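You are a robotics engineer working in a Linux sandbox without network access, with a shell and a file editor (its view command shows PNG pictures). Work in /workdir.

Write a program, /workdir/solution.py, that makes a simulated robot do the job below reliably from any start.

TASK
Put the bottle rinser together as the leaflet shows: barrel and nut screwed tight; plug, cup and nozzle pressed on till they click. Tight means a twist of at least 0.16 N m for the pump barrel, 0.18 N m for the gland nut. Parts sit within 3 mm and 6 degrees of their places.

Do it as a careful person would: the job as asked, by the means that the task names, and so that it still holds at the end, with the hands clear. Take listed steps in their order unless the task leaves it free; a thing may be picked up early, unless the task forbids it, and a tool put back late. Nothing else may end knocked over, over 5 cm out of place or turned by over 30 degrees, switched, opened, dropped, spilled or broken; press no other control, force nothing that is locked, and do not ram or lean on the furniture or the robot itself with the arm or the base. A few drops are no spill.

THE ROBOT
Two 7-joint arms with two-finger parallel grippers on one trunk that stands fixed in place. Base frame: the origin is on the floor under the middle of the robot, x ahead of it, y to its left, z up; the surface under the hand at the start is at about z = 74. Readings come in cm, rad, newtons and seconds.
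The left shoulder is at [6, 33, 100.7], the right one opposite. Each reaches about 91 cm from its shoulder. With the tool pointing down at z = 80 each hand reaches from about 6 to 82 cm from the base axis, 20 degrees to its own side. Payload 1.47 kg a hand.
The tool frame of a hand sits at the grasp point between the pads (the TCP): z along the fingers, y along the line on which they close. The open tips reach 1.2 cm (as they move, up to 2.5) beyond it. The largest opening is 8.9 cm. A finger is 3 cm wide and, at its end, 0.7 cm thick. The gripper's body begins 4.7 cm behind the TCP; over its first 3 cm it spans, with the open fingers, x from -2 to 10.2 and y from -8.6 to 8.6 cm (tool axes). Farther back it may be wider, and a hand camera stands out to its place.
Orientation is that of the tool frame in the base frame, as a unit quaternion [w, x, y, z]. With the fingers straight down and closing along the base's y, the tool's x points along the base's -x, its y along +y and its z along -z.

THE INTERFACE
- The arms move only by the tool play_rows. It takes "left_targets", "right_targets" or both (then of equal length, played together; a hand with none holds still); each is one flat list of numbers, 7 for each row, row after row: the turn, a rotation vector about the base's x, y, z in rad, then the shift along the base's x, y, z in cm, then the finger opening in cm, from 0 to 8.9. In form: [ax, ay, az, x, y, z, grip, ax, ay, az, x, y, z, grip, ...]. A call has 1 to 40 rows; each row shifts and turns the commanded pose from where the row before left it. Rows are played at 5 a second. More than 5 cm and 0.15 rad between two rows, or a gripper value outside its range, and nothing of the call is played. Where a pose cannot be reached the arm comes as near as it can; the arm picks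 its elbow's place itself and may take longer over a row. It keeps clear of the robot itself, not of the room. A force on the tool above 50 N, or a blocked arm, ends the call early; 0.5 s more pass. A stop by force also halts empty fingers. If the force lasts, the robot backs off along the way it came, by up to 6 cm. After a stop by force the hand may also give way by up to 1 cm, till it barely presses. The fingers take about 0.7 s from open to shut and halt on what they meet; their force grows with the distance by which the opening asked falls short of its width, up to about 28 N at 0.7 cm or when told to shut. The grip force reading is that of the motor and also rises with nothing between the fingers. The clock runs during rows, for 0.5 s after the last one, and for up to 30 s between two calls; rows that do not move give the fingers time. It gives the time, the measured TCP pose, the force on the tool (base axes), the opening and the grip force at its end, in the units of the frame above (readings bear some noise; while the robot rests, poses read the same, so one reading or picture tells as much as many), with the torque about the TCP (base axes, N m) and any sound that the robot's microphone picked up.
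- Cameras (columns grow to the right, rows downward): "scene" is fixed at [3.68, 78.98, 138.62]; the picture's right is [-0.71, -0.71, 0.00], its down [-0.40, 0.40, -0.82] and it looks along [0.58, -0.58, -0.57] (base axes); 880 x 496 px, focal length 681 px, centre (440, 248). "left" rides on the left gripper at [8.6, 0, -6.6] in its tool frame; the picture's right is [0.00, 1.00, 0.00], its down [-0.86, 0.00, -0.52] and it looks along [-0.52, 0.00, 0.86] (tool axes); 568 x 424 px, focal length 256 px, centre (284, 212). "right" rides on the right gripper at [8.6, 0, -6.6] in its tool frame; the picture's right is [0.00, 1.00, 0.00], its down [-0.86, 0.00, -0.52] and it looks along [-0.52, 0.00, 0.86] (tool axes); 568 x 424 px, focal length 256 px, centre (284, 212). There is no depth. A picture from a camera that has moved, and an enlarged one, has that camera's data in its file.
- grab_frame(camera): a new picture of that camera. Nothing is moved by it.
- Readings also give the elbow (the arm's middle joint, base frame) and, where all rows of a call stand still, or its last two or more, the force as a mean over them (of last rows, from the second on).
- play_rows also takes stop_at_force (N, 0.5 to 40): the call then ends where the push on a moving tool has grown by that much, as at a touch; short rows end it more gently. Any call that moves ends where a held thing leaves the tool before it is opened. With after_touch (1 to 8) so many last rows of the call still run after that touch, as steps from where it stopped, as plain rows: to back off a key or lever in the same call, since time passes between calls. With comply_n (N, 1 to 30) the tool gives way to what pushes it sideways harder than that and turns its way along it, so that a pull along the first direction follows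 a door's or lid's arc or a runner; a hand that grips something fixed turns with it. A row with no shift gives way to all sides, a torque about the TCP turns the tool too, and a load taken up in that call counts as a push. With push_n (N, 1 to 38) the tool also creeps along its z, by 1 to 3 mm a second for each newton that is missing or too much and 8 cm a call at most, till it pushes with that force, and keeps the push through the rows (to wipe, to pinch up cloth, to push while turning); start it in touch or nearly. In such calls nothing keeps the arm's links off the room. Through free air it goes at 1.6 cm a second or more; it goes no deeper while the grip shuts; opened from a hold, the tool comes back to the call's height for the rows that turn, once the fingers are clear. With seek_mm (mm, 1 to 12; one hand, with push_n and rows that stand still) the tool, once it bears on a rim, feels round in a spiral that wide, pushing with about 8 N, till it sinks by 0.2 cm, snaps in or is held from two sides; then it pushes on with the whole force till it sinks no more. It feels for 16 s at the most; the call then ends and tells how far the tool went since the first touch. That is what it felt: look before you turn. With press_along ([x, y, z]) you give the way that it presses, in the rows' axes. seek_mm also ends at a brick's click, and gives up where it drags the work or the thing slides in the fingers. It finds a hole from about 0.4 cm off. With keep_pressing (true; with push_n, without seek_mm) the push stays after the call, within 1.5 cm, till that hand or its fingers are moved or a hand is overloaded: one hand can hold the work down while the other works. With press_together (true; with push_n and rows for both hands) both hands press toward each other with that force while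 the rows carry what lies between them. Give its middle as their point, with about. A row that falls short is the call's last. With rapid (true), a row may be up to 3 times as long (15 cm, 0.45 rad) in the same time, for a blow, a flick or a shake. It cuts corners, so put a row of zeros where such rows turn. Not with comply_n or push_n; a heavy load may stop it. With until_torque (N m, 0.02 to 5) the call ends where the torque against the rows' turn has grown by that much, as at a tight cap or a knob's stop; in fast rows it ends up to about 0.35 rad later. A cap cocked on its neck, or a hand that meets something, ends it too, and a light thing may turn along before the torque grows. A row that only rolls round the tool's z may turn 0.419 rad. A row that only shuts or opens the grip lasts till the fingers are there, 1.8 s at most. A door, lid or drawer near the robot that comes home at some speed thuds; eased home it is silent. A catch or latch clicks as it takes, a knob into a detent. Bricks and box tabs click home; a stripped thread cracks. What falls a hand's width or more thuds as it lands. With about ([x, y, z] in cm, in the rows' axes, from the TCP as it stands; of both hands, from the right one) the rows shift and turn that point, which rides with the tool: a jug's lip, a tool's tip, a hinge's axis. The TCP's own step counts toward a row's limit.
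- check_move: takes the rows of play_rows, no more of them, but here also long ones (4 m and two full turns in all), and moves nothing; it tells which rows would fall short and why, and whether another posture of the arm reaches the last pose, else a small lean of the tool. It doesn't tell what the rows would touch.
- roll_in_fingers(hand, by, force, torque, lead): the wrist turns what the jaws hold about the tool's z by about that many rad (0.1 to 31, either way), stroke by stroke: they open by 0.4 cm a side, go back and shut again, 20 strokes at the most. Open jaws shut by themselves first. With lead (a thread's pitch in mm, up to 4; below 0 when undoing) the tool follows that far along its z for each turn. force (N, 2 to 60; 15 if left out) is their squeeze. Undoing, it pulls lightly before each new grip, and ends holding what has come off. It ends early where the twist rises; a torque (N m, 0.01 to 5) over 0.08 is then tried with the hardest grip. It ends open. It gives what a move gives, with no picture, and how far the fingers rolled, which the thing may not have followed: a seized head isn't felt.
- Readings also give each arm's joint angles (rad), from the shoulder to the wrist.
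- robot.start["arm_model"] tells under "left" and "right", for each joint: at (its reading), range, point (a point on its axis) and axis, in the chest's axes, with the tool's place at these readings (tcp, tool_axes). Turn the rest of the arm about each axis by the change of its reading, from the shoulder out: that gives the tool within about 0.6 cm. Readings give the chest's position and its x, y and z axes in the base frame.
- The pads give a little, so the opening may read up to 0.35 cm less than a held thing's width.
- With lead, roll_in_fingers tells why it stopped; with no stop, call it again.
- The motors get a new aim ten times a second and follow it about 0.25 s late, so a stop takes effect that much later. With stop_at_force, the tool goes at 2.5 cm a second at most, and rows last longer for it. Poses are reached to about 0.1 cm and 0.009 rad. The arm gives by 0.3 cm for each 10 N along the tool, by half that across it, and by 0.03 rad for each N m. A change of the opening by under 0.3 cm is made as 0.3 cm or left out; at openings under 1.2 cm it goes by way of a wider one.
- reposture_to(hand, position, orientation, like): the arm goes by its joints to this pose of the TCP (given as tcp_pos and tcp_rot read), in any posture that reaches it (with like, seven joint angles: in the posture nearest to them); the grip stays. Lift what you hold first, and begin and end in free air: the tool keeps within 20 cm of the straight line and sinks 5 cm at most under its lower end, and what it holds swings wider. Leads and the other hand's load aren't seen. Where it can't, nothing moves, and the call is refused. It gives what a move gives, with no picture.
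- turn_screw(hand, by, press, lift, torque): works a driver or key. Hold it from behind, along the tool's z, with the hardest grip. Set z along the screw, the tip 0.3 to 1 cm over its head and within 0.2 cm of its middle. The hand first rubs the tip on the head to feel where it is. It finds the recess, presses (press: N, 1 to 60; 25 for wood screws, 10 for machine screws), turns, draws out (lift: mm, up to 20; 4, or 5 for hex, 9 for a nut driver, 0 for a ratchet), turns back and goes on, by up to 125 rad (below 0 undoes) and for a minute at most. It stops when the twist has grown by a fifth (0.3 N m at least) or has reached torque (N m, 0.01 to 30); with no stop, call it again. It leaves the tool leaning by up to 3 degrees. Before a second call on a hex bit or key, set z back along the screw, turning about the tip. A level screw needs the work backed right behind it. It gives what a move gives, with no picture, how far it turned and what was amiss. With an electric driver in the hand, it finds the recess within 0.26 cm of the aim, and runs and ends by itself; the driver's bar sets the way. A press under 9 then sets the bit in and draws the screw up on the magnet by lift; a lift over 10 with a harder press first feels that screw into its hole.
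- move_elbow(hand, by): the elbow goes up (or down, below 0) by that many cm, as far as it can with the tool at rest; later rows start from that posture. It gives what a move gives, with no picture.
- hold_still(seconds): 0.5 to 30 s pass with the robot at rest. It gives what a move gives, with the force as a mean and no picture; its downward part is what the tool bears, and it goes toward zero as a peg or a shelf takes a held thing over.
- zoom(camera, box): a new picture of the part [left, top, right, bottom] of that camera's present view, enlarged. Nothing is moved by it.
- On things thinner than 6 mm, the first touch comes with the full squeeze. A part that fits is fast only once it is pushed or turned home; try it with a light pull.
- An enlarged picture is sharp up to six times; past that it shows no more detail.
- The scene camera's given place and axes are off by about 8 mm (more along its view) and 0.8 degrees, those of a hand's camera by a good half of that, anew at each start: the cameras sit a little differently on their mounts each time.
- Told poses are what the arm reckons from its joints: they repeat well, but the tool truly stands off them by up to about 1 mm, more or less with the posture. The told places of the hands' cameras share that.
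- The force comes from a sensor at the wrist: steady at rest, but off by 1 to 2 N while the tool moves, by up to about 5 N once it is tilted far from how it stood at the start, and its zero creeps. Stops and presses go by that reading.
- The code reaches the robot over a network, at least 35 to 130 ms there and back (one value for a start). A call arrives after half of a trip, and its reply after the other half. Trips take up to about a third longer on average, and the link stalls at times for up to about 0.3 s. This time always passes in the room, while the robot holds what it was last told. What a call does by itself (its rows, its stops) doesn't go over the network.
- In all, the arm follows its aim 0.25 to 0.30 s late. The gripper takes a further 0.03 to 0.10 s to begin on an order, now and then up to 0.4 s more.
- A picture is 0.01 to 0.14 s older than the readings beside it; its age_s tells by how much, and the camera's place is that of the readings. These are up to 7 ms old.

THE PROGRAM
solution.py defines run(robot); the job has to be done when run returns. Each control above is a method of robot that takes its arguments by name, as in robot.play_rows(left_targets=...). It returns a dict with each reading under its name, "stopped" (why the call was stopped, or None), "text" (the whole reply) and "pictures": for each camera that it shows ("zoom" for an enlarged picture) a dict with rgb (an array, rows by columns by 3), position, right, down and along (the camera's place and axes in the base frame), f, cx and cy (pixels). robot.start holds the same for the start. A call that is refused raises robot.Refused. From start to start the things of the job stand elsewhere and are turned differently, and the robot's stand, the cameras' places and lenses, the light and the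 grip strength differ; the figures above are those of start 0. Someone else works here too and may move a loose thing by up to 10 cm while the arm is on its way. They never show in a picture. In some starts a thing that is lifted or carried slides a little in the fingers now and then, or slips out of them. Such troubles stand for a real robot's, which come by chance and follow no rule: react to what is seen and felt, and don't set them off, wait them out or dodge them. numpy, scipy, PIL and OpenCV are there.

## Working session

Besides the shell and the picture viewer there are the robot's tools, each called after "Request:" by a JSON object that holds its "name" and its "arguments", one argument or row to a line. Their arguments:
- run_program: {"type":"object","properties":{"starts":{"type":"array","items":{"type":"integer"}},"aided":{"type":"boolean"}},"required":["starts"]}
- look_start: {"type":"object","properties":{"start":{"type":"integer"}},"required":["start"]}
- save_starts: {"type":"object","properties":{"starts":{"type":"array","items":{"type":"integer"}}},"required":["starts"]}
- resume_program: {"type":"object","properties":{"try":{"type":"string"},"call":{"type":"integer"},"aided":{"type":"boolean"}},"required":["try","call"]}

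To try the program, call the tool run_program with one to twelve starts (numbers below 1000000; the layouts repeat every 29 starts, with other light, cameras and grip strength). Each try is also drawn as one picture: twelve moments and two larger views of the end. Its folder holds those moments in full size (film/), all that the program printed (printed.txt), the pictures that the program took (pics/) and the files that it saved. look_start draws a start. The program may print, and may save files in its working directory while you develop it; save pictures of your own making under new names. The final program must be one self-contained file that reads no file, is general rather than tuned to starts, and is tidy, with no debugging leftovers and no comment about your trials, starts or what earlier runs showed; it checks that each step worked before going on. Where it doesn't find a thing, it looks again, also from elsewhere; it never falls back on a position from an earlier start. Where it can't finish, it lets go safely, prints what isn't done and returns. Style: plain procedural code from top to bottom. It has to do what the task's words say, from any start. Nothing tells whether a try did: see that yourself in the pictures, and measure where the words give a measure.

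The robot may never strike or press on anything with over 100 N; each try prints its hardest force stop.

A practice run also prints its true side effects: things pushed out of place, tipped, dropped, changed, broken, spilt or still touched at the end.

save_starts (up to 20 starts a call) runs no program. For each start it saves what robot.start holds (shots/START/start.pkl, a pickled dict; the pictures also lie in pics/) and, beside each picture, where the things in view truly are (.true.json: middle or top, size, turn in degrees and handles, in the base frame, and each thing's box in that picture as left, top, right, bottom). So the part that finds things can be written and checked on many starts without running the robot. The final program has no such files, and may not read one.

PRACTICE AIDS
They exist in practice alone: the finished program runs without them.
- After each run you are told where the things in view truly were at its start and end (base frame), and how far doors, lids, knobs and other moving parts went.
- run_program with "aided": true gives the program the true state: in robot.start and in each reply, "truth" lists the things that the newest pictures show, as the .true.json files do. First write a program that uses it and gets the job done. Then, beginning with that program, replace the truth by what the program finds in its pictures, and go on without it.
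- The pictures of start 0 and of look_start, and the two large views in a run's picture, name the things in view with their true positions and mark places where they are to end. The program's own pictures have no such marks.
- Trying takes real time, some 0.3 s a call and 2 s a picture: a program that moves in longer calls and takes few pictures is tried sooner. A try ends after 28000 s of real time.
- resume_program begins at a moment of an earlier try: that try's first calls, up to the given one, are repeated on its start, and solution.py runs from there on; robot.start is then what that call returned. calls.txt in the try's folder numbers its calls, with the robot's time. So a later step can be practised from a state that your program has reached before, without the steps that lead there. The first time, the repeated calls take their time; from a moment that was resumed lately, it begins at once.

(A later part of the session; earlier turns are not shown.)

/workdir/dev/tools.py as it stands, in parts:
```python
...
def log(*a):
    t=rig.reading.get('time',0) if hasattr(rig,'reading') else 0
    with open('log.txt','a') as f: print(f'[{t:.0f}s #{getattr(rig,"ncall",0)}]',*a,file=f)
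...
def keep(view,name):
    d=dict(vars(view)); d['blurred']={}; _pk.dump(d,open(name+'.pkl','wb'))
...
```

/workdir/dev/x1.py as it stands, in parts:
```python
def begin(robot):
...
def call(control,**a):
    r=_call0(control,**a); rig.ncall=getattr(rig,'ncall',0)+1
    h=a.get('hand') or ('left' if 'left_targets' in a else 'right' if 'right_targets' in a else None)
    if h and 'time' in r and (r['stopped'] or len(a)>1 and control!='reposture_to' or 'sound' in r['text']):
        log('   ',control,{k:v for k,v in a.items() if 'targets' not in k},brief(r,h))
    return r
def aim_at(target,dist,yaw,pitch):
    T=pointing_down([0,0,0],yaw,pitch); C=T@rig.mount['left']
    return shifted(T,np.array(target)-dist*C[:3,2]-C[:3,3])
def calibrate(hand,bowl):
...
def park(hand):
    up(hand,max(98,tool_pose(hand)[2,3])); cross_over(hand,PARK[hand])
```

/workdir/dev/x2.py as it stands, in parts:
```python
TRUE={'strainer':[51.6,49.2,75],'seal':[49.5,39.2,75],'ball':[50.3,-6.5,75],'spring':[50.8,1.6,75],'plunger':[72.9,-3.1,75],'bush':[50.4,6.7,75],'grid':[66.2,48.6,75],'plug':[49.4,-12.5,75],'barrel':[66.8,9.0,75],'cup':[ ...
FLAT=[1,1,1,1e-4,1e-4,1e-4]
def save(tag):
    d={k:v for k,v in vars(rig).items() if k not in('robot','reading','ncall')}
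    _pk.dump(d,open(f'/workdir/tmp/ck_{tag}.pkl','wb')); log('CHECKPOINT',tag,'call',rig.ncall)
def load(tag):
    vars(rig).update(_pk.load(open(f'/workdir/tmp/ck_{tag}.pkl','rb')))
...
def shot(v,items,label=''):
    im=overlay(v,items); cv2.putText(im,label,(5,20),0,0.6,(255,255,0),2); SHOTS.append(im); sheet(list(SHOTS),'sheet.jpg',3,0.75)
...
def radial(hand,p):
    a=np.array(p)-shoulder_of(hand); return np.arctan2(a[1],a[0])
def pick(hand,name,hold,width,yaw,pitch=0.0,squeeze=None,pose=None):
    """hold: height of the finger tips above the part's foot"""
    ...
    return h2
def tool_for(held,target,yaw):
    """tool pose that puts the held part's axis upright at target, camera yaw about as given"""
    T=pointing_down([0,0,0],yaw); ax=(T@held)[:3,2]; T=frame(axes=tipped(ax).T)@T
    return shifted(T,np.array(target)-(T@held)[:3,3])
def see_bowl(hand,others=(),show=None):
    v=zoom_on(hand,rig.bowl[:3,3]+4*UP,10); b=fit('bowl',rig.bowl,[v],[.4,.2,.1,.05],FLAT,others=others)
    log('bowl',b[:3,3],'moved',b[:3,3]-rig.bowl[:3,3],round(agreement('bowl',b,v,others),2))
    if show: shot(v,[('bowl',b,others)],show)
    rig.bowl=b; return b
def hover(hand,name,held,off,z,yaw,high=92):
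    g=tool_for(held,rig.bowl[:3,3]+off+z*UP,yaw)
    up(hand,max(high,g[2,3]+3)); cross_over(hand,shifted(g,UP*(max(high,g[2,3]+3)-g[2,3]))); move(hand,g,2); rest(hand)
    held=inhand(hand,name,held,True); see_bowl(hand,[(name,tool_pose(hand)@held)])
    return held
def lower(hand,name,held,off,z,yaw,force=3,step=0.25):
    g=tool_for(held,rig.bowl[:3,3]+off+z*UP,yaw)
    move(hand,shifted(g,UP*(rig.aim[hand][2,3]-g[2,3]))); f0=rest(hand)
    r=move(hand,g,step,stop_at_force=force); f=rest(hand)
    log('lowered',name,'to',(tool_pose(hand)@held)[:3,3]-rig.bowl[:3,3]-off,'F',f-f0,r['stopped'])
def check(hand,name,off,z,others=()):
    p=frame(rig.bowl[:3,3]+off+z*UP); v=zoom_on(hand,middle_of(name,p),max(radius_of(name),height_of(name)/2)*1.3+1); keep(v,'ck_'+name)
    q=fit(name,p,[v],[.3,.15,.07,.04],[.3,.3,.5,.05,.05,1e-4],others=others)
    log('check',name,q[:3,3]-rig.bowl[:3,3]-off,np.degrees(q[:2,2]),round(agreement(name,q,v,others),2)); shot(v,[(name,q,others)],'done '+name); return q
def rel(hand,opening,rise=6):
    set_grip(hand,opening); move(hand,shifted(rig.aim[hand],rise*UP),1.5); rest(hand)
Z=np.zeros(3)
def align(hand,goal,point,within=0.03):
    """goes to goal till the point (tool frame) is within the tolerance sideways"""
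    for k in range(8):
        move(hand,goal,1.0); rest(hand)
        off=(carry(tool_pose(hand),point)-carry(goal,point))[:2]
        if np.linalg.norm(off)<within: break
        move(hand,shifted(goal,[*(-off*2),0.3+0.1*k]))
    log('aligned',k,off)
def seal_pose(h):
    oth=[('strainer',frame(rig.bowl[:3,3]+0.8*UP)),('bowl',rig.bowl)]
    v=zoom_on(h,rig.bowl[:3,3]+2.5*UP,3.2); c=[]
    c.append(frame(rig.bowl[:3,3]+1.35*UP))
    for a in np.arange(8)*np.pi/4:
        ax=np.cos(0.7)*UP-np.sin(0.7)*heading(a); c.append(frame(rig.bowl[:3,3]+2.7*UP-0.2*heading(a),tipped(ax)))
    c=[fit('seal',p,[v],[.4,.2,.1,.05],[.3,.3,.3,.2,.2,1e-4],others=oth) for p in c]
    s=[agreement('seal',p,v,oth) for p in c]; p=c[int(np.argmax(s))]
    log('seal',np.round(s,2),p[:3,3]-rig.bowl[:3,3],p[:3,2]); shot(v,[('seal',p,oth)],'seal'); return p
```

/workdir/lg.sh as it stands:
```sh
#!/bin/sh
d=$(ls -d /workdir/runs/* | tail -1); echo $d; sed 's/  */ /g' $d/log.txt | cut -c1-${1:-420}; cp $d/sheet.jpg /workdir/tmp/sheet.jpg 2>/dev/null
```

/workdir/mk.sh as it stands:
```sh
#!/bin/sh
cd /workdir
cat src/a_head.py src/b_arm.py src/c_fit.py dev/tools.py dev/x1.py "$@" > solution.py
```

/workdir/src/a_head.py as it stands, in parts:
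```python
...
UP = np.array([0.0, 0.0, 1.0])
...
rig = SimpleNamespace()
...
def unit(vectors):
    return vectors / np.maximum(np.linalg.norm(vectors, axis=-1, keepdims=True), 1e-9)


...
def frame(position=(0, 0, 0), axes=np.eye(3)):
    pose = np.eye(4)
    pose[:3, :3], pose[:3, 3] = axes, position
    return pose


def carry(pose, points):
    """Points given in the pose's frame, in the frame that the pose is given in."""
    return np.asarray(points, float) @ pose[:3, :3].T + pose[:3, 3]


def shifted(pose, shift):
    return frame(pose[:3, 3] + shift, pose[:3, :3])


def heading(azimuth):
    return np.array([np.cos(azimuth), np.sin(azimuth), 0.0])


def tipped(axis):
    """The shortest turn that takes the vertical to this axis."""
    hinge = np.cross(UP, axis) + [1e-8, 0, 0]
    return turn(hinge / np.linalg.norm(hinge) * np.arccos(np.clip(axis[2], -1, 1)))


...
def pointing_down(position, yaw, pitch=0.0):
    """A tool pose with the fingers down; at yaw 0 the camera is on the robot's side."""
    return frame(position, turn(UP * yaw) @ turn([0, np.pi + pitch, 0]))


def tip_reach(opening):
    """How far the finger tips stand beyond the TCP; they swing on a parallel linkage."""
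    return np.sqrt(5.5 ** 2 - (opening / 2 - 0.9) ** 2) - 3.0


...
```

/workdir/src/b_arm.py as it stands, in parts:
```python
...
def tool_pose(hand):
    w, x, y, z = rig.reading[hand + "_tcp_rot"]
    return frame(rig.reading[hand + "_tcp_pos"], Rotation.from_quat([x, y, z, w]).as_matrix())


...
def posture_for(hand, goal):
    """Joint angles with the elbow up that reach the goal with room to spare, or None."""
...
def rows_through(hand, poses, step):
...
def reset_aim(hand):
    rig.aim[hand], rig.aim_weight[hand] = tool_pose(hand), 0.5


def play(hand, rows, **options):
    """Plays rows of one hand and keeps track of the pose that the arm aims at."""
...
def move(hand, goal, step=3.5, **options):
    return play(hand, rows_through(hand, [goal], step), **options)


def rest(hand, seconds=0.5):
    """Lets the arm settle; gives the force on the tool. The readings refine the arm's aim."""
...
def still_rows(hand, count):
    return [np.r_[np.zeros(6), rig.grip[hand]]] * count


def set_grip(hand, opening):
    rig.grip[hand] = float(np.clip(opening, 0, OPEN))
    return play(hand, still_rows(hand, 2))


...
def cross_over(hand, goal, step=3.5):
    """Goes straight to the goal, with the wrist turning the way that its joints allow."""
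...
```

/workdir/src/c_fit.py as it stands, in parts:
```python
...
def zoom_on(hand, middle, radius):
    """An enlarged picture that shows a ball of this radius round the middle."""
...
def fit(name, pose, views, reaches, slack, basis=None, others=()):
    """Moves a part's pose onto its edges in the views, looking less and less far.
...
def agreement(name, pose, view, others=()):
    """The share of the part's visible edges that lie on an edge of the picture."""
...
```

Request:
{"name": "resume_program", "arguments": {
  "try": "010_start0",
  "call": 212
}}

```text
start 0: the program ran to its end; ended at 341 s after 67 calls; force stops 0; side effects: none; picture: runs/016_start0/film.png
truly, at the start (base frame, cm): rinser bowl middle [59.6, 23.6, 77.0], turned -3.0 degrees; strainer ring middle [51.6, 49.2, 76.2], turned -166.0 degrees; seal ring middle [49.5, 39.2, 75.2], turned 151.0 degrees; valve ball middle [50.3, -6.5, 75.7], turned 16.0 degrees; spring middle [50.8, 1.6, 77.2], turned 90.0 degrees; plunger middle [72.9, -3.1, 79.7], turned 92.0 degrees; guide bush middle [50.4, 6.7, 76.1], turned 131.0 degrees; drip grid middle [66.2, 48.6, 76.2], turned 96.0 degrees; drain plug middle [49.4, -12.5, 76.2], turned 104.0 degrees; pump barrel middle [66.8, 9.0, 78.7], turned -173.0 degrees; gland nut middle [65.2, -18.5, 74.8], turned -101.0 degrees; bottle cup middle [75.4, -15.1, 76.8], turned -84.0 degrees; spray nozzle middle [59.9, -20.1, 75.3], turned -49.0 degrees; pump board middle [62.9, -3.6, 75.2], turned -88.0 degrees; muslin middle [35.0, -48.3, 75.9], its own corners [[25.5, -52.3, 74.1], [29.8, -45.0, 74.1], [40.3, -45.8, 74.1], [34.4, -55.4, 74.2]], 23% lying open
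truly, at the end (base frame, cm): rinser bowl middle [36.9, 3.0, 77.0], turned -27.0 degrees; strainer ring middle [37.0, 2.9, 76.0], turned 165.0 degrees; seal ring middle [36.9, 3.2, 76.9], turned 132.0 degrees; valve ball middle [50.3, -6.5, 75.7], turned 16.0 degrees; spring middle [50.8, 1.6, 77.2], turned 90.0 degrees; plunger middle [72.9, -3.1, 79.7], turned 92.0 degrees; guide bush middle [50.4, 6.7, 76.1], turned 131.0 degrees; drip grid middle [66.4, 48.6, 76.2], turned 97.0 degrees; drain plug middle [40.5, -1.0, 76.0], turned 106.0 degrees; pump barrel middle [66.8, 9.0, 78.7], turned -173.0 degrees; gland nut middle [65.2, -18.5, 74.8], turned -101.0 degrees; bottle cup middle [75.4, -15.1, 76.8], turned -84.0 degrees; spray nozzle middle [59.9, -20.1, 75.3], turned -49.0 degrees; muslin middle [35.0, -48.3, 75.9], its own corners [[25.5, -52.3, 74.1], [29.8, -45.0, 74.1], [40.3, -45.8, 74.1], [34.4, -55.4, 74.2]], 23% lying open; pump board middle [62.9, -3.6, 75.2], turned -88.0 degrees; blue glass cloth middle [52.6, -50.7, 76.0], its own corners [[52.3, -51.0, 74.1], [57.0, -39.0, 75.8], [57.8, -43.5, 77.1], [42.7, -56.3, 74.1]], 22% lying open
```

```bash
cd /workdir && ./lg.sh 400 | tail -42
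```

```text
/workdir/runs/016_start0
[265s #1] ['stopped', 'text', '4.24 times; it has an f, cx and cy of its own', 'pictures']
[289s #19] calib left [-0.257 -0.249 0.296 0.004 -0.002 0.005] [36.919 2.99 74.025] [0.65, 0.7, 0.7, 0.68, 0.66, 0.69]
[289s #19] alone [ 0.005 -0.009 0.006]
[289s #19] alone [ 0. -0.01 0.005]
[289s #19] alone [-0.005 0.007 -0.002]
[289s #19] alone [-0.006 0.005 -0.007]
[289s #19] alone [-0.001 -0.001 -0.001]
[289s #19] alone [-0.003 0.008 -0.045]
[298s #24] see seal [49.479 39.19 74.999] tilt [-0. -0.] 0.7763600996189628
[301s #26] play_rows {'stop_at_force': 8} left p[49.41 39.21 77.35] F[0.3, -0.2, 0.3] M[0.02, 0.05, 0.0] gap 4.76 0.0 
[304s #28] gap 2.84 1.8 held [-0.034 -0.045 2.381]
[306s #31] inhand seal [ 0.09 -0.012 2.437] [-0.848 -0.059] was [-0.034 0. 2.381] 0.63
[315s #36] inhand seal [ 0.042 -0.013 2.487] [-0.558 -0.069] was [ 0.09 -0.012 2.437] 0.77
[315s #37] bowl [36.938 2.978 73.997] moved [ 0.019 -0.011 -0.027] 0.55
[337s #61] aligned 7 [-0.009 -0.045]
[341s #66] bowl [36.938 2.984 73.996] moved [ 0. 0.005 -0.001] 0.58
[341s #67] seal [0.22 0.26 0.26 0.29 0.27 0.2 0.27 0.37 0.27] [0.082 0.136 2.689] [0.005 0.6 0.8 ]
```

View /workdir/tmp/sheet.jpg

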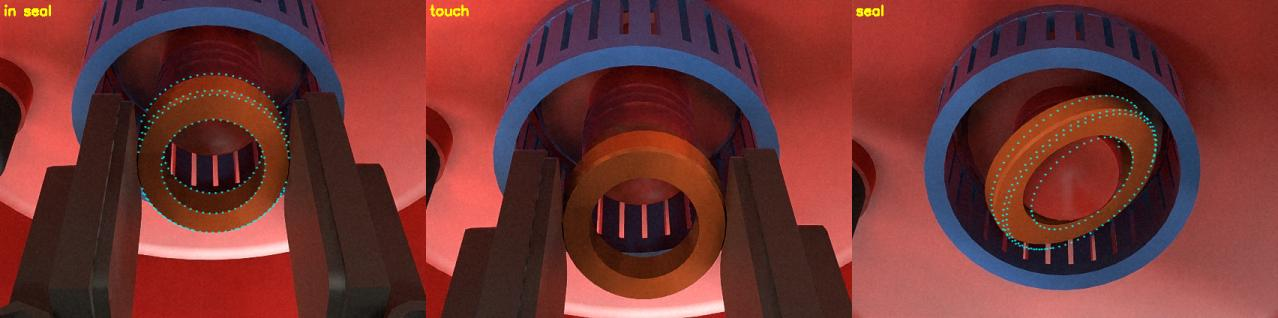

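```bash
cd /workdir && python - <<'EOF'
s=open('dev/x2.py').read()
a=s.index('def align'); b=s.index('def seal_pose')
s=s[:a]+'''def align(hand,goal,point,within=0.03,gain=0.5):
    aim=goal; offs=[]
    for k in range(10):
        play(hand,rows_through(hand,[shifted(aim,0.4*UP),aim][k==0:],1.0)); before=rig.aim[hand]; rest(hand)
        off=(carry(tool_pose(hand),point)-carry(goal,point))*[1,1,0]; offs.append(round(float(np.linalg.norm(off)),3))
        if np.linalg.norm(off)<within+0.002*k: break
        aim=shifted(rig.aim[hand],before[:3,3]-rig.aim[hand][:3,3]-gain*off)
    log('aligned',offs); return k
'''+s[b:]
s=s.replace('''    for a in np.arange(8)*np.pi/4:
        ax=np.cos(0.7)*UP-np.sin(0.7)*heading(a); c.append(frame(rig.bowl[:3,3]+2.7*UP-0.2*heading(a),tipped(ax)))
    c=[fit('seal',p,[v],[.4,.2,.1,.05]''','''    for a in np.arange(16)*np.pi/8:
        ax=np.cos(0.63)*UP-np.sin(0.63)*heading(a); c.append(frame(rig.bowl[:3,3]+2.69*UP-0.11*heading(a),tipped(ax)))
    c=[fit('seal',p,[v],[.2,.1,.05]''')
open('dev/x2.py','w').write(s)
EOF
cat > dev/e11.py <<'EOF'
def run(robot):
    begin(robot); load('b'); h='left'; rng=np.random.default_rng(0)
    cross_over(h,pointing_down([37,3,95],0.5))
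    for gain in (0.4,0.8):
        n=[align(h,pointing_down(np.array([37,3,90])+rng.normal(size=3),0.5+rng.normal()*0.1),[0,0,3],0.03,gain) for k in range(14)]
        log('gain',gain,np.mean(n))
EOF
./mk.sh dev/x2.py dev/e11.py
```

```text
(no output)
```

Request:
{"name": "resume_program", "arguments": {
  "try": "010_start0",
  "call": 212
}}

```text
start 0: the program ran to its end; ended at 454 s after 179 calls; force stops 0; side effects: none; picture: runs/017_start0/film.png
truly, at the start (base frame, cm): rinser bowl middle [59.6, 23.6, 77.0], turned -3.0 degrees; strainer ring middle [51.6, 49.2, 76.2], turned -166.0 degrees; seal ring middle [49.5, 39.2, 75.2], turned 151.0 degrees; valve ball middle [50.3, -6.5, 75.7], turned 16.0 degrees; spring middle [50.8, 1.6, 77.2], turned 90.0 degrees; plunger middle [72.9, -3.1, 79.7], turned 92.0 degrees; guide bush middle [50.4, 6.7, 76.1], turned 131.0 degrees; drip grid middle [66.2, 48.6, 76.2], turned 96.0 degrees; drain plug middle [49.4, -12.5, 76.2], turned 104.0 degrees; pump barrel middle [66.8, 9.0, 78.7], turned -173.0 degrees; gland nut middle [65.2, -18.5, 74.8], turned -101.0 degrees; bottle cup middle [75.4, -15.1, 76.8], turned -84.0 degrees; spray nozzle middle [59.9, -20.1, 75.3], turned -49.0 degrees; pump board middle [62.9, -3.6, 75.2], turned -88.0 degrees; muslin middle [35.0, -48.3, 75.9], its own corners [[25.5, -52.3, 74.1], [29.8, -45.0, 74.1], [40.3, -45.8, 74.1], [34.4, -55.4, 74.2]], 23% lying open
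truly, at the end (base frame, cm): rinser bowl middle [36.9, 3.0, 77.0], turned -27.0 degrees; strainer ring middle [37.0, 2.9, 76.0], turned 165.0 degrees; seal ring middle [49.5, 39.2, 75.2], turned 151.0 degrees; valve ball middle [50.3, -6.5, 75.7], turned 16.0 degrees; spring middle [50.8, 1.6, 77.2], turned 90.0 degrees; plunger middle [72.9, -3.1, 79.7], turned 92.0 degrees; guide bush middle [50.4, 6.7, 76.1], turned 131.0 degrees; drip grid middle [66.2, 48.6, 76.2], turned 96.0 degrees; drain plug middle [40.5, -1.0, 76.0], turned 106.0 degrees; pump barrel middle [66.8, 9.0, 78.7], turned -173.0 degrees; gland nut middle [65.2, -18.5, 74.8], turned -101.0 degrees; bottle cup middle [75.4, -15.1, 76.8], turned -84.0 degrees; spray nozzle middle [59.9, -20.1, 75.3], turned -49.0 degrees; muslin middle [35.0, -48.3, 75.9], its own corners [[25.5, -52.3, 74.1], [29.8, -45.0, 74.1], [40.3, -45.8, 74.1], [34.4, -55.4, 74.2]], 23% lying open; pump board middle [62.9, -3.6, 75.2], turned -88.0 degrees; blue glass cloth middle [52.6, -50.7, 76.0], its own corners [[52.3, -51.0, 74.1], [57.0, -39.0, 75.8], [57.8, -43.5, 77.1], [42.7, -56.3, 74.1]], 22% lying open
```

```bash
cd /workdir && ./lg.sh 400 | cut -d' ' -f3-
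```

```text
/workdir/runs/017_start0
aligned [0.08, 0.057, 0.041, 0.002]
aligned [0.033, 0.033, 0.025]
aligned [0.067, 0.048, 0.052, 0.072, 0.053, 0.031]
aligned [0.083, 0.047, 0.03]
aligned [0.053, 0.027]
aligned [0.025]
aligned [0.017]
aligned [0.058, 0.054, 0.056, 0.035]
aligned [0.011]
aligned [0.037, 0.03]
aligned [0.046, 0.041, 0.042, 0.065, 0.022]
aligned [0.056, 0.008]
aligned [0.031, 0.02]
aligned [0.031, 0.021]
gain 0.4 1.7142857142857142
aligned [0.069, 0.047, 0.069, 0.018]
aligned [0.059, 0.044, 0.103, 0.069, 0.083, 0.047, 0.055, 0.073, 0.073, 0.061]
aligned [0.054, 0.071, 0.043, 0.056, 0.097, 0.026]
aligned [0.034, 0.052, 0.014]
aligned [0.016]
aligned [0.055, 0.039, 0.072, 0.011]
aligned [0.039, 0.085, 0.054, 0.054, 0.053, 0.086, 0.019]
aligned [0.035, 0.022]
aligned [0.041, 0.031]
aligned [0.083, 0.074, 0.033]
aligned [0.046, 0.061, 0.006]
aligned [0.063, 0.018]
aligned [0.02]
aligned [0.042, 0.084, 0.008]
gain 0.8 2.642857142857143
```

```bash
cd /workdir && sed -i 's/within=0.03,gain=0.5/within=0.03,gain=0.4/' dev/x2.py && cat >> dev/x2.py <<'EOF'
def sweep(h,p):
    high=-unit(p[:3,2]*[1,1,0]); az=np.arctan2(high[1],high[0]); log('high side',az)
    yaw=az if posture_for(h,pointing_down([37,3,80],az)) is not None else az+np.pi
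    g=pointing_down(rig.bowl[:3,3]+UP*(3.33+tip_reach(0))-2.0*high,yaw)
    rig.grip[h]=0; cross_over(h,shifted(g,3*UP)); move(h,g,0.5,stop_at_force=3)
    move(h,shifted(g,high*1.8),0.3,stop_at_force=3); rel(h,1,5); set_grip(h,6); see_bowl(h); return seal_pose(h)
EOF
cat > dev/e9.py <<'EOF'
def run(robot):
    begin(robot); load('b'); rig.mount['left']=rig.told_mount['left']; rig.mount['right']=rig.told_mount['right']
    calibrate('right',rig.bowl); park('right'); rig.bowl=calibrate('left',rig.bowl)
    h='left'
    held=pick(h,'seal',0.03,3.6,1.0,squeeze=0.8)
    held=hover(h,'seal',held,Z,4.0,0.5); rig.held=held; save('s')
    align(h,tool_for(held,rig.bowl[:3,3]+3.35*UP,0.5),held[:3,3])
    rel(h,5.5); see_bowl(h); p=seal_pose(h)
    if p[2,2]<0.95: p=sweep(h,p)
    if p[2,2]<0.95: return
    save('c')
    held=pick(h,'barrel',3.2,3.42,0.6)
    held=hover(h,'barrel',held,Z,4.0,-0.4,high=94); lower(h,'barrel',held,Z,1.8,-0.4)
    rig.held=held; save('d')
    for k in range(3):
        r=call('roll_in_fingers',hand=h,by=6.28,lead=3,torque=0.22); reset_aim(h); log((tool_pose(h)@held)[:3,3]-rig.bowl[:3,3])
        see_bowl(h); check(h,'barrel',Z,(tool_pose(h)@held)[2,3]-rig.bowl[2,3])
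EOF
./mk.sh dev/x2.py dev/e9.py
```

```text
(no output)
```

Request:
{"name": "resume_program", "arguments": {
  "try": "010_start0",
  "call": 212
}}

```text
start 0: the program ran to its end; ended at 465 s after 94 calls; force stops 0; side effects: none; picture: runs/018_start0/film.png
truly, at the start (base frame, cm): rinser bowl middle [59.6, 23.6, 77.0], turned -3.0 degrees; strainer ring middle [51.6, 49.2, 76.2], turned -166.0 degrees; seal ring middle [49.5, 39.2, 75.2], turned 151.0 degrees; valve ball middle [50.3, -6.5, 75.7], turned 16.0 degrees; spring middle [50.8, 1.6, 77.2], turned 90.0 degrees; plunger middle [72.9, -3.1, 79.7], turned 92.0 degrees; guide bush middle [50.4, 6.7, 76.1], turned 131.0 degrees; drip grid middle [66.2, 48.6, 76.2], turned 96.0 degrees; drain plug middle [49.4, -12.5, 76.2], turned 104.0 degrees; pump barrel middle [66.8, 9.0, 78.7], turned -173.0 degrees; gland nut middle [65.2, -18.5, 74.8], turned -101.0 degrees; bottle cup middle [75.4, -15.1, 76.8], turned -84.0 degrees; spray nozzle middle [59.9, -20.1, 75.3], turned -49.0 degrees; pump board middle [62.9, -3.6, 75.2], turned -88.0 degrees; muslin middle [35.0, -48.3, 75.9], its own corners [[25.5, -52.3, 74.1], [29.8, -45.0, 74.1], [40.3, -45.8, 74.1], [34.4, -55.4, 74.2]], 23% lying open
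truly, at the end (base frame, cm): rinser bowl middle [36.9, 2.8, 77.0], turned -52.0 degrees; strainer ring middle [37.0, 2.8, 76.0], turned 140.0 degrees; seal ring middle [36.9, 2.9, 75.6], turned 98.0 degrees; valve ball middle [50.3, -6.5, 75.7], turned 16.0 degrees; spring middle [50.8, 1.6, 77.2], turned 90.0 degrees; plunger middle [72.9, -3.1, 79.7], turned 92.0 degrees; guide bush middle [50.4, 6.7, 76.1], turned 131.0 degrees; drip grid middle [66.2, 48.6, 76.2], turned 96.0 degrees; drain plug middle [38.4, -2.3, 76.0], turned 81.0 degrees; pump barrel middle [36.9, 2.8, 79.7], turned 132.0 degrees; gland nut middle [65.2, -18.5, 74.8], turned -101.0 degrees; bottle cup middle [75.4, -15.1, 76.8], turned -84.0 degrees; spray nozzle middle [59.9, -20.1, 75.3], turned -49.0 degrees; muslin middle [35.0, -48.3, 75.9], its own corners [[25.5, -52.3, 74.1], [29.8, -45.0, 74.1], [40.3, -45.8, 74.1], [34.4, -55.4, 74.2]], 23% lying open; pump board middle [62.9, -3.6, 75.2], turned -88.0 degrees; blue glass cloth middle [52.6, -50.7, 76.0], its own corners [[52.3, -51.0, 74.1], [57.0, -39.0, 75.8], [57.8, -43.5, 77.1], [42.7, -56.3, 74.1]], 22% lying open
```

```bash
cd /workdir && ./lg.sh 400 | grep -v alone | tail -42
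```

```text
/workdir/runs/018_start0
[291s #18] calib right [ 0.219 0.06 0.599 -0.002 0.002 -0.002] [36.893 2.951 74.006] [0.62, 0.66, 0.68, 0.67, 0.67, 0.65]
[320s #38] calib left [-0.213 -0.224 0.271 0.005 -0.004 0.007] [36.921 2.993 74.038] [0.67, 0.7, 0.7, 0.69, 0.66, 0.69]
[330s #43] see seal [49.461 39.2 75.006] tilt [-0. -0.] 0.7566887735737837
[333s #45] play_rows {'stop_at_force': 8} left p[49.41 39.19 77.52] F[0.6, -0.3, 0.0] M[0.05, 0.08, 0.0] gap 4.76 0.1 
[335s #47] gap 2.8 1.5 held [-0.058 -0.045 2.534]
[338s #50] inhand seal [-0.048 0.005 2.494] [ 0.178 -0.067] was [-0.058 0. 2.534] 0.67
[345s #55] inhand seal [-0.009 0.005 2.463] [-0.104 -0.05 ] was [-0.048 0.005 2.494] 0.78
[345s #56] bowl [36.916 2.982 74.033] moved [-0.005 -0.011 -0.005] 0.56
[345s #56] CHECKPOINT s call 56
[347s #58] aligned [0.007]
[351s #62] bowl [36.917 3.005 74.043] moved [0.002 0.022 0.01 ] 0.61
[351s #63] seal [0.69 0.35 0.34 0.34 0.29 0.3 0.32 0.28 0.22 0.17 0.19 0.18 0.21 0.24 0.31 0.3 0.27] [0.002 0.051 1.388] [-0.002 -0.002 1. ]
[351s #63] CHECKPOINT c call 63
[358s #68] see barrel [66.849 9.055 75.01 ] tilt [0. 0.] 0.8086859123844565
[363s #70] play_rows {'stop_at_force': 8} left p[66.86 9.05 80.69] F[0.4, -0.1, 0.4] M[0.0, 0.05, 0.01] gap 4.6 0.1 
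[366s #72] gap 3.4 27.8 held [ 0.027 -0.014 5.69 ]
[368s #75] inhand barrel [ 0.005 -0.008 5.705] [-0.325 0.225] was [0.027 0. 5.69 ] 0.68
[374s #80] inhand barrel [ 0.011 -0.009 5.704] [-0.333 0.21 ] was [ 0.005 -0.008 5.705] 0.73
[374s #81] bowl [36.94 2.995 74.035] moved [ 0.023 -0.009 -0.008] 0.57
[378s #84] play_rows {'stop_at_force': 3} left p[36.93 3.03 82.52] F[0.3, -0.2, 0.6] M[0.07, 0.07, 0.0] gap 3.4 27.7 stopped in row 7 (left hand): the force on the tool changed by as much as was asked; the commanded pose now lies on the row's line, as far along as the tool got
[379s #85] lowered barrel to [0. 0.037 2.781] F [-0.15 -0.18 0.4 ] stopped in row 7 (left hand): the force on the tool changed by as much as was asked; the commanded pose now lies on the row's line, as far along as the tool got
[379s #85] CHECKPOINT d call 85
[417s #86] roll_in_fingers {'hand': 'left', 'by': 6.28, 'lead': 3, 'torque': 0.22} left p[36.94 3.03 82.23] F[0.81, -0.15, 0.5] M[0.04, 0.1, 0.0] gap 5.08 0.1 fingers rolled: 6.283 | strokes: 4
[417s #86] [0.072 0.039 2.491]
[417s #87] bowl [36.929 3.036 74.025] moved [-0.011 0.041 -0.01 ] 0.48
[417s #88] check barrel [-0.044 0.019 2.502] [-0.163 0.063] 0.73
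[437s #89] roll_in_fingers {'hand': 'left', 'by': 6.28, 'lead': 3, 'torque': 0.22} left p[36.98 2.8 81.95] F[0.52, 0.06, -0.15] M[0.01, 0.14, 0.01] gap 5.08 0.1 fingers rolled: 6.283 | strokes: 3
[437s #89] [ 0.055 -0.267 2.221]
[437s #90] bowl [36.939 2.86 74.045] moved [ 0.01 -0.177 0.02 ] 0.46
[437s #91] check barrel [ 0.045 -0.021 2.206] [ 0.065 -0.051] 0.72
[465s #92] roll_in_fingers {'hand': 'left', 'by': 6.28, 'lead': 3, 'torque': 0.22} left p[36.95 2.82 81.65] F[1.04, 0.17, -0.11] M[0.0, 0.16, 0.0] gap 5.08 0.2 fingers rolled: 6.283 | strokes: 3
[465s #92] [-0.003 -0.044 1.9 ]
[465s #93] bowl [36.941 2.83 74.019] moved [ 0.002 -0.03 -0.026] 0.51
[465s #94] check barrel [-0.017 0.01 1.901] [ 1.3 -0.544] 0.69
```

View /workdir/tmp/sheet.jpg

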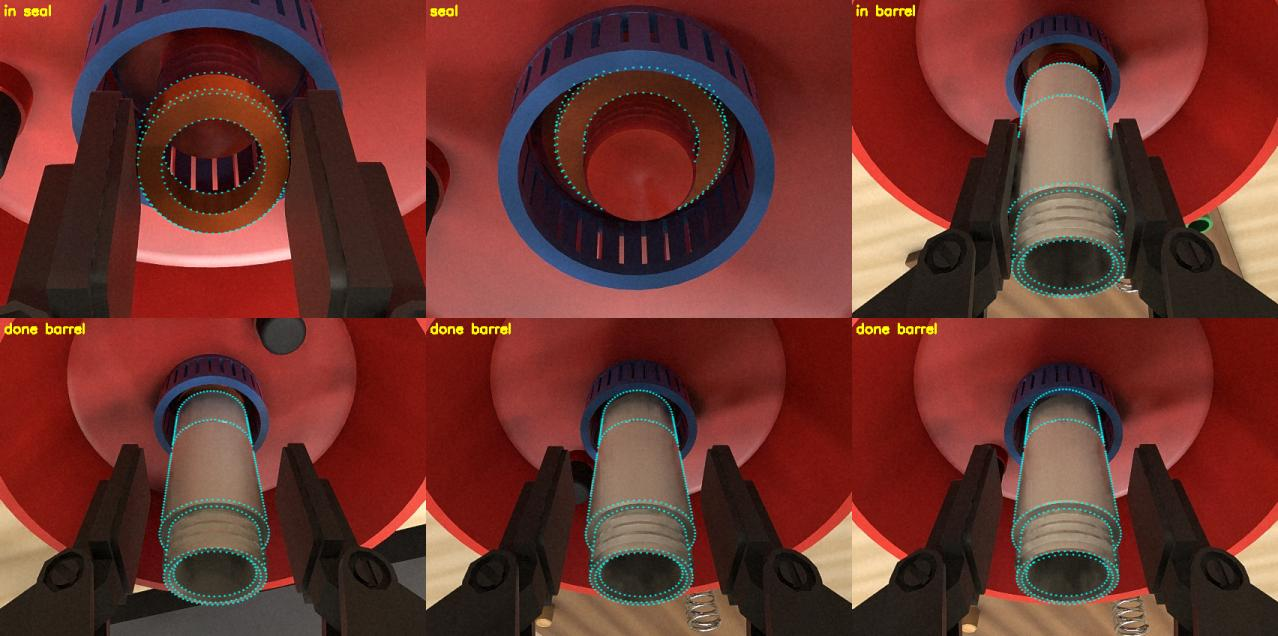

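```bash
cd /workdir && cat > dev/e12.py <<'EOF'
def run(robot):
    begin(robot); load('d'); h='left'; reset_aim(h); rig.grip[h]=5
    see_bowl(h)
    g=pointing_down(rig.bowl[:3,3]+7.6*UP,3.0); cross_over(h,g); rest(h); see_bowl(h); g=pointing_down(rig.bowl[:3,3]+7.6*UP,3.0); align(h,g,[0,0,2]); set_grip(h,0)
    play(h,still_rows(h,5),push_n=10)
    for k in range(30):
        r=call('play_rows',left_targets=[0,0,-0.1,0,0,0,0]); r=call('hold_still',seconds=0.5); log(k,r['left_mean force'],r['left_torque'],r['left_tcp_pos'],r['text'][-60:] if 'heard' in r['text'] else '')
EOF
./mk.sh dev/x2.py dev/e12.py; tail -3 runs/018_start0/calls.txt
```

```text
304 465.1 s roll_in_fingers
305 465.1 s zoom
306 465.2 s zoom
```

Request:
{"name": "resume_program", "arguments": {
  "try": "018_start0",
  "call": 304
}}

```text
start 0: the program ran to its end; ended at 532 s after 68 calls; force stops 0; side effects: ri barrel is still touched; picture: runs/019_start0/film.png
truly, at the start (base frame, cm): rinser bowl middle [59.6, 23.6, 77.0], turned -3.0 degrees; strainer ring middle [51.6, 49.2, 76.2], turned -166.0 degrees; seal ring middle [49.5, 39.2, 75.2], turned 151.0 degrees; valve ball middle [50.3, -6.5, 75.7], turned 16.0 degrees; spring middle [50.8, 1.6, 77.2], turned 90.0 degrees; plunger middle [72.9, -3.1, 79.7], turned 92.0 degrees; guide bush middle [50.4, 6.7, 76.1], turned 131.0 degrees; drip grid middle [66.2, 48.6, 76.2], turned 96.0 degrees; drain plug middle [49.4, -12.5, 76.2], turned 104.0 degrees; pump barrel middle [66.8, 9.0, 78.7], turned -173.0 degrees; gland nut middle [65.2, -18.5, 74.8], turned -101.0 degrees; bottle cup middle [75.4, -15.1, 76.8], turned -84.0 degrees; spray nozzle middle [59.9, -20.1, 75.3], turned -49.0 degrees;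 pump board middle [62.9, -3.6, 75.2], turned -88.0 degrees; muslin middle [35.0, -48.3, 75.9], its own corners [[25.5, -52.3, 74.1], [29.8, -45.0, 74.1], [40.3, -45.8, 74.1], [34.4, -55.4, 74.2]], 23% lying open
truly, at the end (base frame, cm): rinser bowl middle [36.4, 2.8, 77.0], turned -171.0 degrees; strainer ring middle [36.4, 2.8, 76.0], turned 22.0 degrees; seal ring middle [36.5, 2.8, 75.6], turned -22.0 degrees; valve ball middle [50.3, -6.5, 75.7], turned 16.0 degrees; spring middle [50.8, 1.6, 77.2], turned 90.0 degrees; plunger middle [72.9, -3.1, 79.7], turned 92.0 degrees; guide bush middle [50.4, 6.7, 76.1], turned 131.0 degrees; drip grid middle [66.2, 48.6, 76.2], turned 96.0 degrees; drain plug middle [31.2, 4.0, 76.0], turned -38.0 degrees; pump barrel middle [36.4, 2.8, 79.7], turned -15.0 degrees; gland nut middle [65.2, -18.5, 74.8], turned -101.0 degrees; bottle cup middle [75.4, -15.1, 76.8], turned -84.0 degrees; spray nozzle middle [59.9, -20.1, 75.3], turned -49.0 degrees; muslin middle [35.0, -48.3, 75.9], its own corners [[25.5, -52.3, 74.1], [29.8, -45.0, 74.1], [40.3, -45.8, 74.1], [34.4, -55.4, 74.2]], 23% lying open; pump board middle [62.9, -3.6, 75.2], turned -88.0 degrees; blue glass cloth middle [52.6, -50.7, 76.0], its own corners [[52.3, -51.0, 74.1], [57.0, -39.0, 75.8], [57.8, -43.5, 77.1], [42.7, -56.3, 74.1]], 22% lying open
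```

```bash
cd /workdir && ./lg.sh 200 | cut -d' ' -f3-
```

```text
/workdir/runs/019_start0
bowl [36.931 2.854 74.019] moved [-0.009 -0.141 -0.016] 0.5
bowl [36.904 2.845 74.017] moved [-0.027 -0.009 -0.002] 0.49
aligned [0.014]
play_rows {'push_n': 10} left p[36.92 2.88 81.63] F[-2.33, 4.3, 9.45] M[0.1, 0.21, 0.02] gap 3.32 28.7 
0 [-2.44, 4.17, 9.2] [0.05, 0.15, 0.1] [36.92, 2.87, 81.63] 
1 [-2.24, 4.19, 9.46] [0.0, 0.22, 0.17] [36.92, 2.87, 81.62] 
2 [-2.61, 3.88, 8.83] [0.05, 0.17, 0.21] [36.94, 2.86, 81.62] 
3 [0.19, 2.35, 7.73] [0.09, 0.2, 0.24] [37.06, 2.78, 81.61] 
4 [0.34, 0.86, 6.6] [-0.12, 0.11, 0.27] [37.0, 2.67, 81.62] 
5 [0.22, 1.21, 7.01] [-0.05, 0.07, 0.26] [37.04, 2.72, 81.62] 
6 [0.13, 0.29, 6.61] [-0.08, 0.02, 0.31] [37.04, 2.67, 81.61] 
7 [1.04, -1.24, 6.4] [-0.08, 0.24, 0.29] [37.02, 2.63, 81.6] 
8 [0.49, -0.22, 6.66] [-0.08, 0.22, 0.32] [37.09, 2.64, 81.58] 
9 [-0.15, -0.7, 5.58] [0.01, 0.1, 0.27] [37.01, 2.68, 81.59] 
10 [0.88, -0.34, 5.74] [0.02, 0.16, 0.28] [36.97, 2.7, 81.58] 
11 [0.45, -0.93, 5.43] [-0.07, 0.08, 0.24] [36.97, 2.67, 81.57] 
12 [1.88, 0.1, 5.33] [-0.13, 0.03, 0.28] [37.04, 2.72, 81.56] 
13 [0.3, 0.89, 6.61] [-0.02, 0.06, 0.33] [36.99, 2.76, 81.56] 
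14 [-0.74, 0.2, 6.8] [0.02, 0.12, 0.26] [36.93, 2.71, 81.51] 
15 [1.32, 0.27, 6.31] [-0.06, 0.22, 0.3] [36.98, 2.75, 81.5] 
16 [0.91, 0.28, 4.77] [-0.06, 0.16, 0.22] [36.97, 2.73, 81.47] 
17 [-0.77, -0.58, 5.21] [-0.13, 0.2, 0.23] [36.91, 2.73, 81.46] 
18 [0.06, 0.52, 5.7] [0.06, 0.12, 0.23] [36.91, 2.78, 81.47] 
19 [0.84, -0.23, 5.17] [-0.02, 0.21, 0.24] [36.87, 2.8, 81.45] 
20 [0.03, 1.08, 5.56] [-0.12, 0.01, 0.23] [36.91, 2.76, 81.43] 
21 [-1.19, 0.67, 6.22] [-0.09, 0.12, 0.26] [36.9, 2.81, 81.41] 
22 [0.51, 0.18, 5.53] [-0.01, 0.15, 0.21] [36.97, 2.79, 81.39] 
23 [3.76, 0.91, 4.78] [-0.02, 0.16, 0.07] [37.07, 2.83, 81.4] 
24 [-0.3, -0.54, 5.79] [0.02, 0.21, 0.26] [36.93, 2.78, 81.39] 
25 [-0.15, 0.86, 5.91] [-0.03, 0.14, 0.31] [36.86, 2.86, 81.39] 
26 [0.34, 0.31, 5.86] [0.02, 0.14, 0.26] [36.87, 2.84, 81.38] 
27 [-0.44, -0.79, 3.91] [0.01, 0.14, 0.18] [36.86, 2.84, 81.38] 
28 [0.36, -0.32, 3.61] [0.0, 0.11, 0.21] [36.86, 2.86, 81.38] 
29 [-0.11, 0.14, 3.89] [-0.03, 0.11, 0.2] [36.83, 2.87, 81.38] 
```

```bash
cd /workdir && python - <<'EOF'
s=open('dev/x2.py').read()
s=s.replace('''def tool_for(held,target,yaw):
    """tool pose that puts the held part's axis upright at target, camera yaw about as given"""
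    T=pointing_down([0,0,0],yaw); ax=(T@held)[:3,2]''','''def tool_for(held,target,yaw):
    """tool pose that puts the held part's axis upright at target, camera yaw about as given"""
    T=pointing_down([0,0,0],yaw); ax=unit((T@held)[:3,2])''')
open('dev/x2.py','w').write(s)
EOF
cat >> dev/x2.py <<'EOF'
def stack():
    b=rig.bowl
    return [(n,shifted(b,z*UP)) for n,z in rig.fitted]
def see_bowl(hand,others=(),show=None):
    others=list(others)+stack()
    v=zoom_on(hand,rig.bowl[:3,3]+4*UP,10); b=fit('bowl',rig.bowl,[v],[.4,.2,.1,.05],FLAT,others=others)
    log('bowl',b[:3,3],'moved',b[:3,3]-rig.bowl[:3,3],round(agreement('bowl',b,v,others),2))
    if show: shot(v,[('bowl',b,others)],show)
    rig.bowl=b; return b
def snap(h,z,r=3,label=''):
    shot(zoom_on(h,rig.bowl[:3,3]+z*UP,r),[],label)
def side(z,h='right',yaw=-1.2,r=6,label='side',dist=24):
    g=aim_at(rig.bowl[:3,3]+z*UP,dist,yaw+np.pi,0.0); 
    g=aim_at(rig.bowl[:3,3]+z*UP,dist,yaw,-0.0)
    cross_over(h,g); rest(h); v=zoom_on(h,rig.bowl[:3,3]+z*UP,r); keep(v,'side'); shot(v,[],label); return v
EOF
cat > dev/e13.py <<'EOF'
def run(robot):
    begin(robot); load('d'); h='left'; reset_aim(h); rig.grip[h]=0; rig.fitted=[('strainer',0.8),('barrel',1.87)]
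    rig.bowl=frame([36.5,2.8,74.02]); rel(h,5.5,7); see_bowl(h); check(h,'barrel',Z,1.87,stack()[:1])
    held=pick(h,'ball',0.25,1.4,0.3)
    held=hover(h,'ball',held,Z,10.2,0.5); lower(h,'ball',held,Z,9.2,0.5); rel(h,2.6,3); snap(h,9,2,'ball in')
    held=pick(h,'spring',3.0,2.15,0.3,squeeze=0.35)
    held=hover(h,'spring',held,Z,10.0,0.5); align(h,tool_for(held,rig.bowl[:3,3]+9.6*UP,0.5),held[:3,3]); lower(h,'spring',held,Z,6.5,0.5); rel(h,3.3,3); snap(h,9,2,'spring in')
    park(h); save('e')
    h='right'; yaw=radial(h,TRUE['plunger'])-np.pi
    held=pick(h,'plunger',6.2,0.89,yaw,pitch=0.25)
    held=hover(h,'plunger',held,Z,10.0,-2.0,high=98); align(h,tool_for(held,rig.bowl[:3,3]+9.6*UP,-2.0),held[:3,3]); lower(h,'plunger',held,Z,6.5,-2.0)
    rel(h,2.5,5); see_bowl(h); check(h,'plunger',Z,7.7,stack()); save('f')
EOF
./mk.sh dev/x2.py dev/e13.py; tail -1 runs/019_start0/calls.txt
```

```text
372 532.4 s hold_still
```

Request:
{"name": "resume_program", "arguments": {
  "try": "019_start0",
  "call": 372
}}

```text
start 0: the program ran to its end; ended at 649 s after 106 calls; force stops 0; side effects: none; picture: runs/020_start0/film.png
truly, at the start (base frame, cm): rinser bowl middle [59.6, 23.6, 77.0], turned -3.0 degrees; strainer ring middle [51.6, 49.2, 76.2], turned -166.0 degrees; seal ring middle [49.5, 39.2, 75.2], turned 151.0 degrees; valve ball middle [50.3, -6.5, 75.7], turned 16.0 degrees; spring middle [50.8, 1.6, 77.2], turned 90.0 degrees; plunger middle [72.9, -3.1, 79.7], turned 92.0 degrees; guide bush middle [50.4, 6.7, 76.1], turned 131.0 degrees; drip grid middle [66.2, 48.6, 76.2], turned 96.0 degrees; drain plug middle [49.4, -12.5, 76.2], turned 104.0 degrees; pump barrel middle [66.8, 9.0, 78.7], turned -173.0 degrees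; gland nut middle [65.2, -18.5, 74.8], turned -101.0 degrees; bottle cup middle [75.4, -15.1, 76.8], turned -84.0 degrees; spray nozzle middle [59.9, -20.1, 75.3], turned -49.0 degrees; pump board middle [62.9, -3.6, 75.2], turned -88.0 degrees; muslin middle [35.0, -48.3, 75.9], its own corners [[25.5, -52.3, 74.1], [29.8, -45.0, 74.1], [40.3, -45.8, 74.1], [34.4, -55.4, 74.2]], 23% lying open
truly, at the end (base frame, cm): rinser bowl middle [36.4, 2.8, 77.0], turned -171.0 degrees; strainer ring middle [36.4, 2.8, 76.0], turned 22.0 degrees; seal ring middle [36.5, 2.8, 75.6], turned -22.0 degrees; spring middle [36.4, 2.7, 79.4], turned 100.0 degrees; plunger middle [36.4, 2.8, 86.4], turned 131.0 degrees; guide bush middle [50.4, 6.7, 76.1], turned 131.0 degrees; drip grid middle [66.2, 48.6, 76.2], turned 96.0 degrees; drain plug middle [31.2, 4.0, 76.0], turned -38.0 degrees; pump barrel middle [36.4, 2.8, 79.7], turned -15.0 degrees; gland nut middle [65.2, -18.5, 74.8], turned -101.0 degrees; bottle cup middle [75.4, -15.1, 76.8], turned -84.0 degrees; spray nozzle middle [59.9, -20.1, 75.3], turned -49.0 degrees; pump board middle [62.9, -3.6, 75.2], turned -88.0 degrees; grid board middle [61.7, 48.1, 74.8], turned -84.0 degrees
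```

```bash
cd /workdir && ./lg.sh 230 | cut -d' ' -f2-
```

```text
/workdir/runs/020_start0
#4] bowl [36.472 2.855 74.048] moved [-0.028 0.055 0.028] 0.66
#5] check barrel [ 0.042 -0.002 1.874] [0.041 0.016] 0.78
#10] see ball [50.367 -6.482 74.998] tilt [0. 0.] 0.642015049402486
#12] play_rows {'stop_at_force': 8} left p[50.4 -6.44 77.7 ] F[0.9, -0.2, 0.4] M[0.02, 0.13, 0.0] gap 2.6 0.2 
#14] gap 1.4 27.7 held [ 0.048 -0.026 2.732]
#17] inhand ball [-0.009 0.006 2.726] [0.03 0.089] was [0.048 0. 2.732] 0.83
#22] inhand ball [-0.001 0.006 2.719] [0.009 0.089] was [-0.009 0.006 2.726] 0.97
#23] bowl [36.482 2.843 74.028] moved [ 0.009 -0.012 -0.02 ] 0.69
#26] play_rows {'stop_at_force': 3} left p[36.55 2.86 85.96] F[0.8, -0.2, 0.2] M[0.02, 0.08, 0.0] gap 1.4 27.8 
#27] lowered ball to [0.054 0.025 9.212] F [ 0.18 -0.23 0.06] None
#36] see spring [50.8 1.6 75. ] tilt [0. 0.] 0.5461596486637932
#38] play_rows {'stop_at_force': 8} left p[50.76 1.58 80.4 ] F[0.6, 0.1, 0.7] M[-0.02, 0.09, 0.0] gap 3.32 0.1 
#40] gap 2.04 8.8 held [-0.025 0.013 5.43 ]
#49] bowl [36.478 2.867 74.037] moved [-0.003 0.024 0.009] 0.69
#59] aligned [0.035, 0.056, 0.036, 0.044, 0.035]
#62] play_rows {'stop_at_force': 3} left p[36.45 2.88 85.97] F[0.6, 0.1, 0.5] M[-0.01, 0.09, 0.01] gap 2.04 8.4 
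#63] lowered spring to [-0.032 0.008 6.493] F [-0.21 -0.24 0.03] None
#69] CHECKPOINT e call 69
#74] see plunger [72.901 -3.158 75.002] tilt [0. 0.] 0.7405512171948446
#76] play_rows {'stop_at_force': 8} right p[72.27 -3.46 83.54] F[0.7, 0.3, 0.3] M[-0.05, 0.11, -0.02] gap 2.04 0.1 
#78] gap 0.88 28.2 held [-1.48 0.031 8.497]
#81] inhand plunger [-1.511 0.011 8.482] [14.193 -0.034] was [-1.48 0. 8.497] 0.71
#86] inhand plunger [-1.515 0.01 8.484] [14.236 -0.034] was [-1.511 0.011 8.482] 0.76
#87] bowl [36.447 2.802 74.007] moved [-0.032 -0.065 -0.03 ] 0.72
#97] aligned [0.083, 0.07, 0.068, 0.051, 0.032]
#100] play_rows {'stop_at_force': 3} right p[36.22 2.21 91.66] F[0.5, 0.5, 0.0] M[-0.09, 0.06, -0.02] gap 0.88 27.7 stopped in row 4 (right hand): the force on the tool changed by as much as was asked; the commanded pose now
#101] lowered plunger to [0.03 0.019 9.07 ] F [-0.19 0.07 -0.18] stopped in row 4 (right hand): the force on the tool changed by as much as was asked; the commanded pose now lies on the row's line, as far along as the tool g
#105] bowl [36.452 2.811 73.993] moved [ 0.005 0.008 -0.014] 0.7
#106] check plunger [-0.024 -0.018 7.837] [0.238 0.29 ] 0.71
#106] CHECKPOINT f call 106
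```

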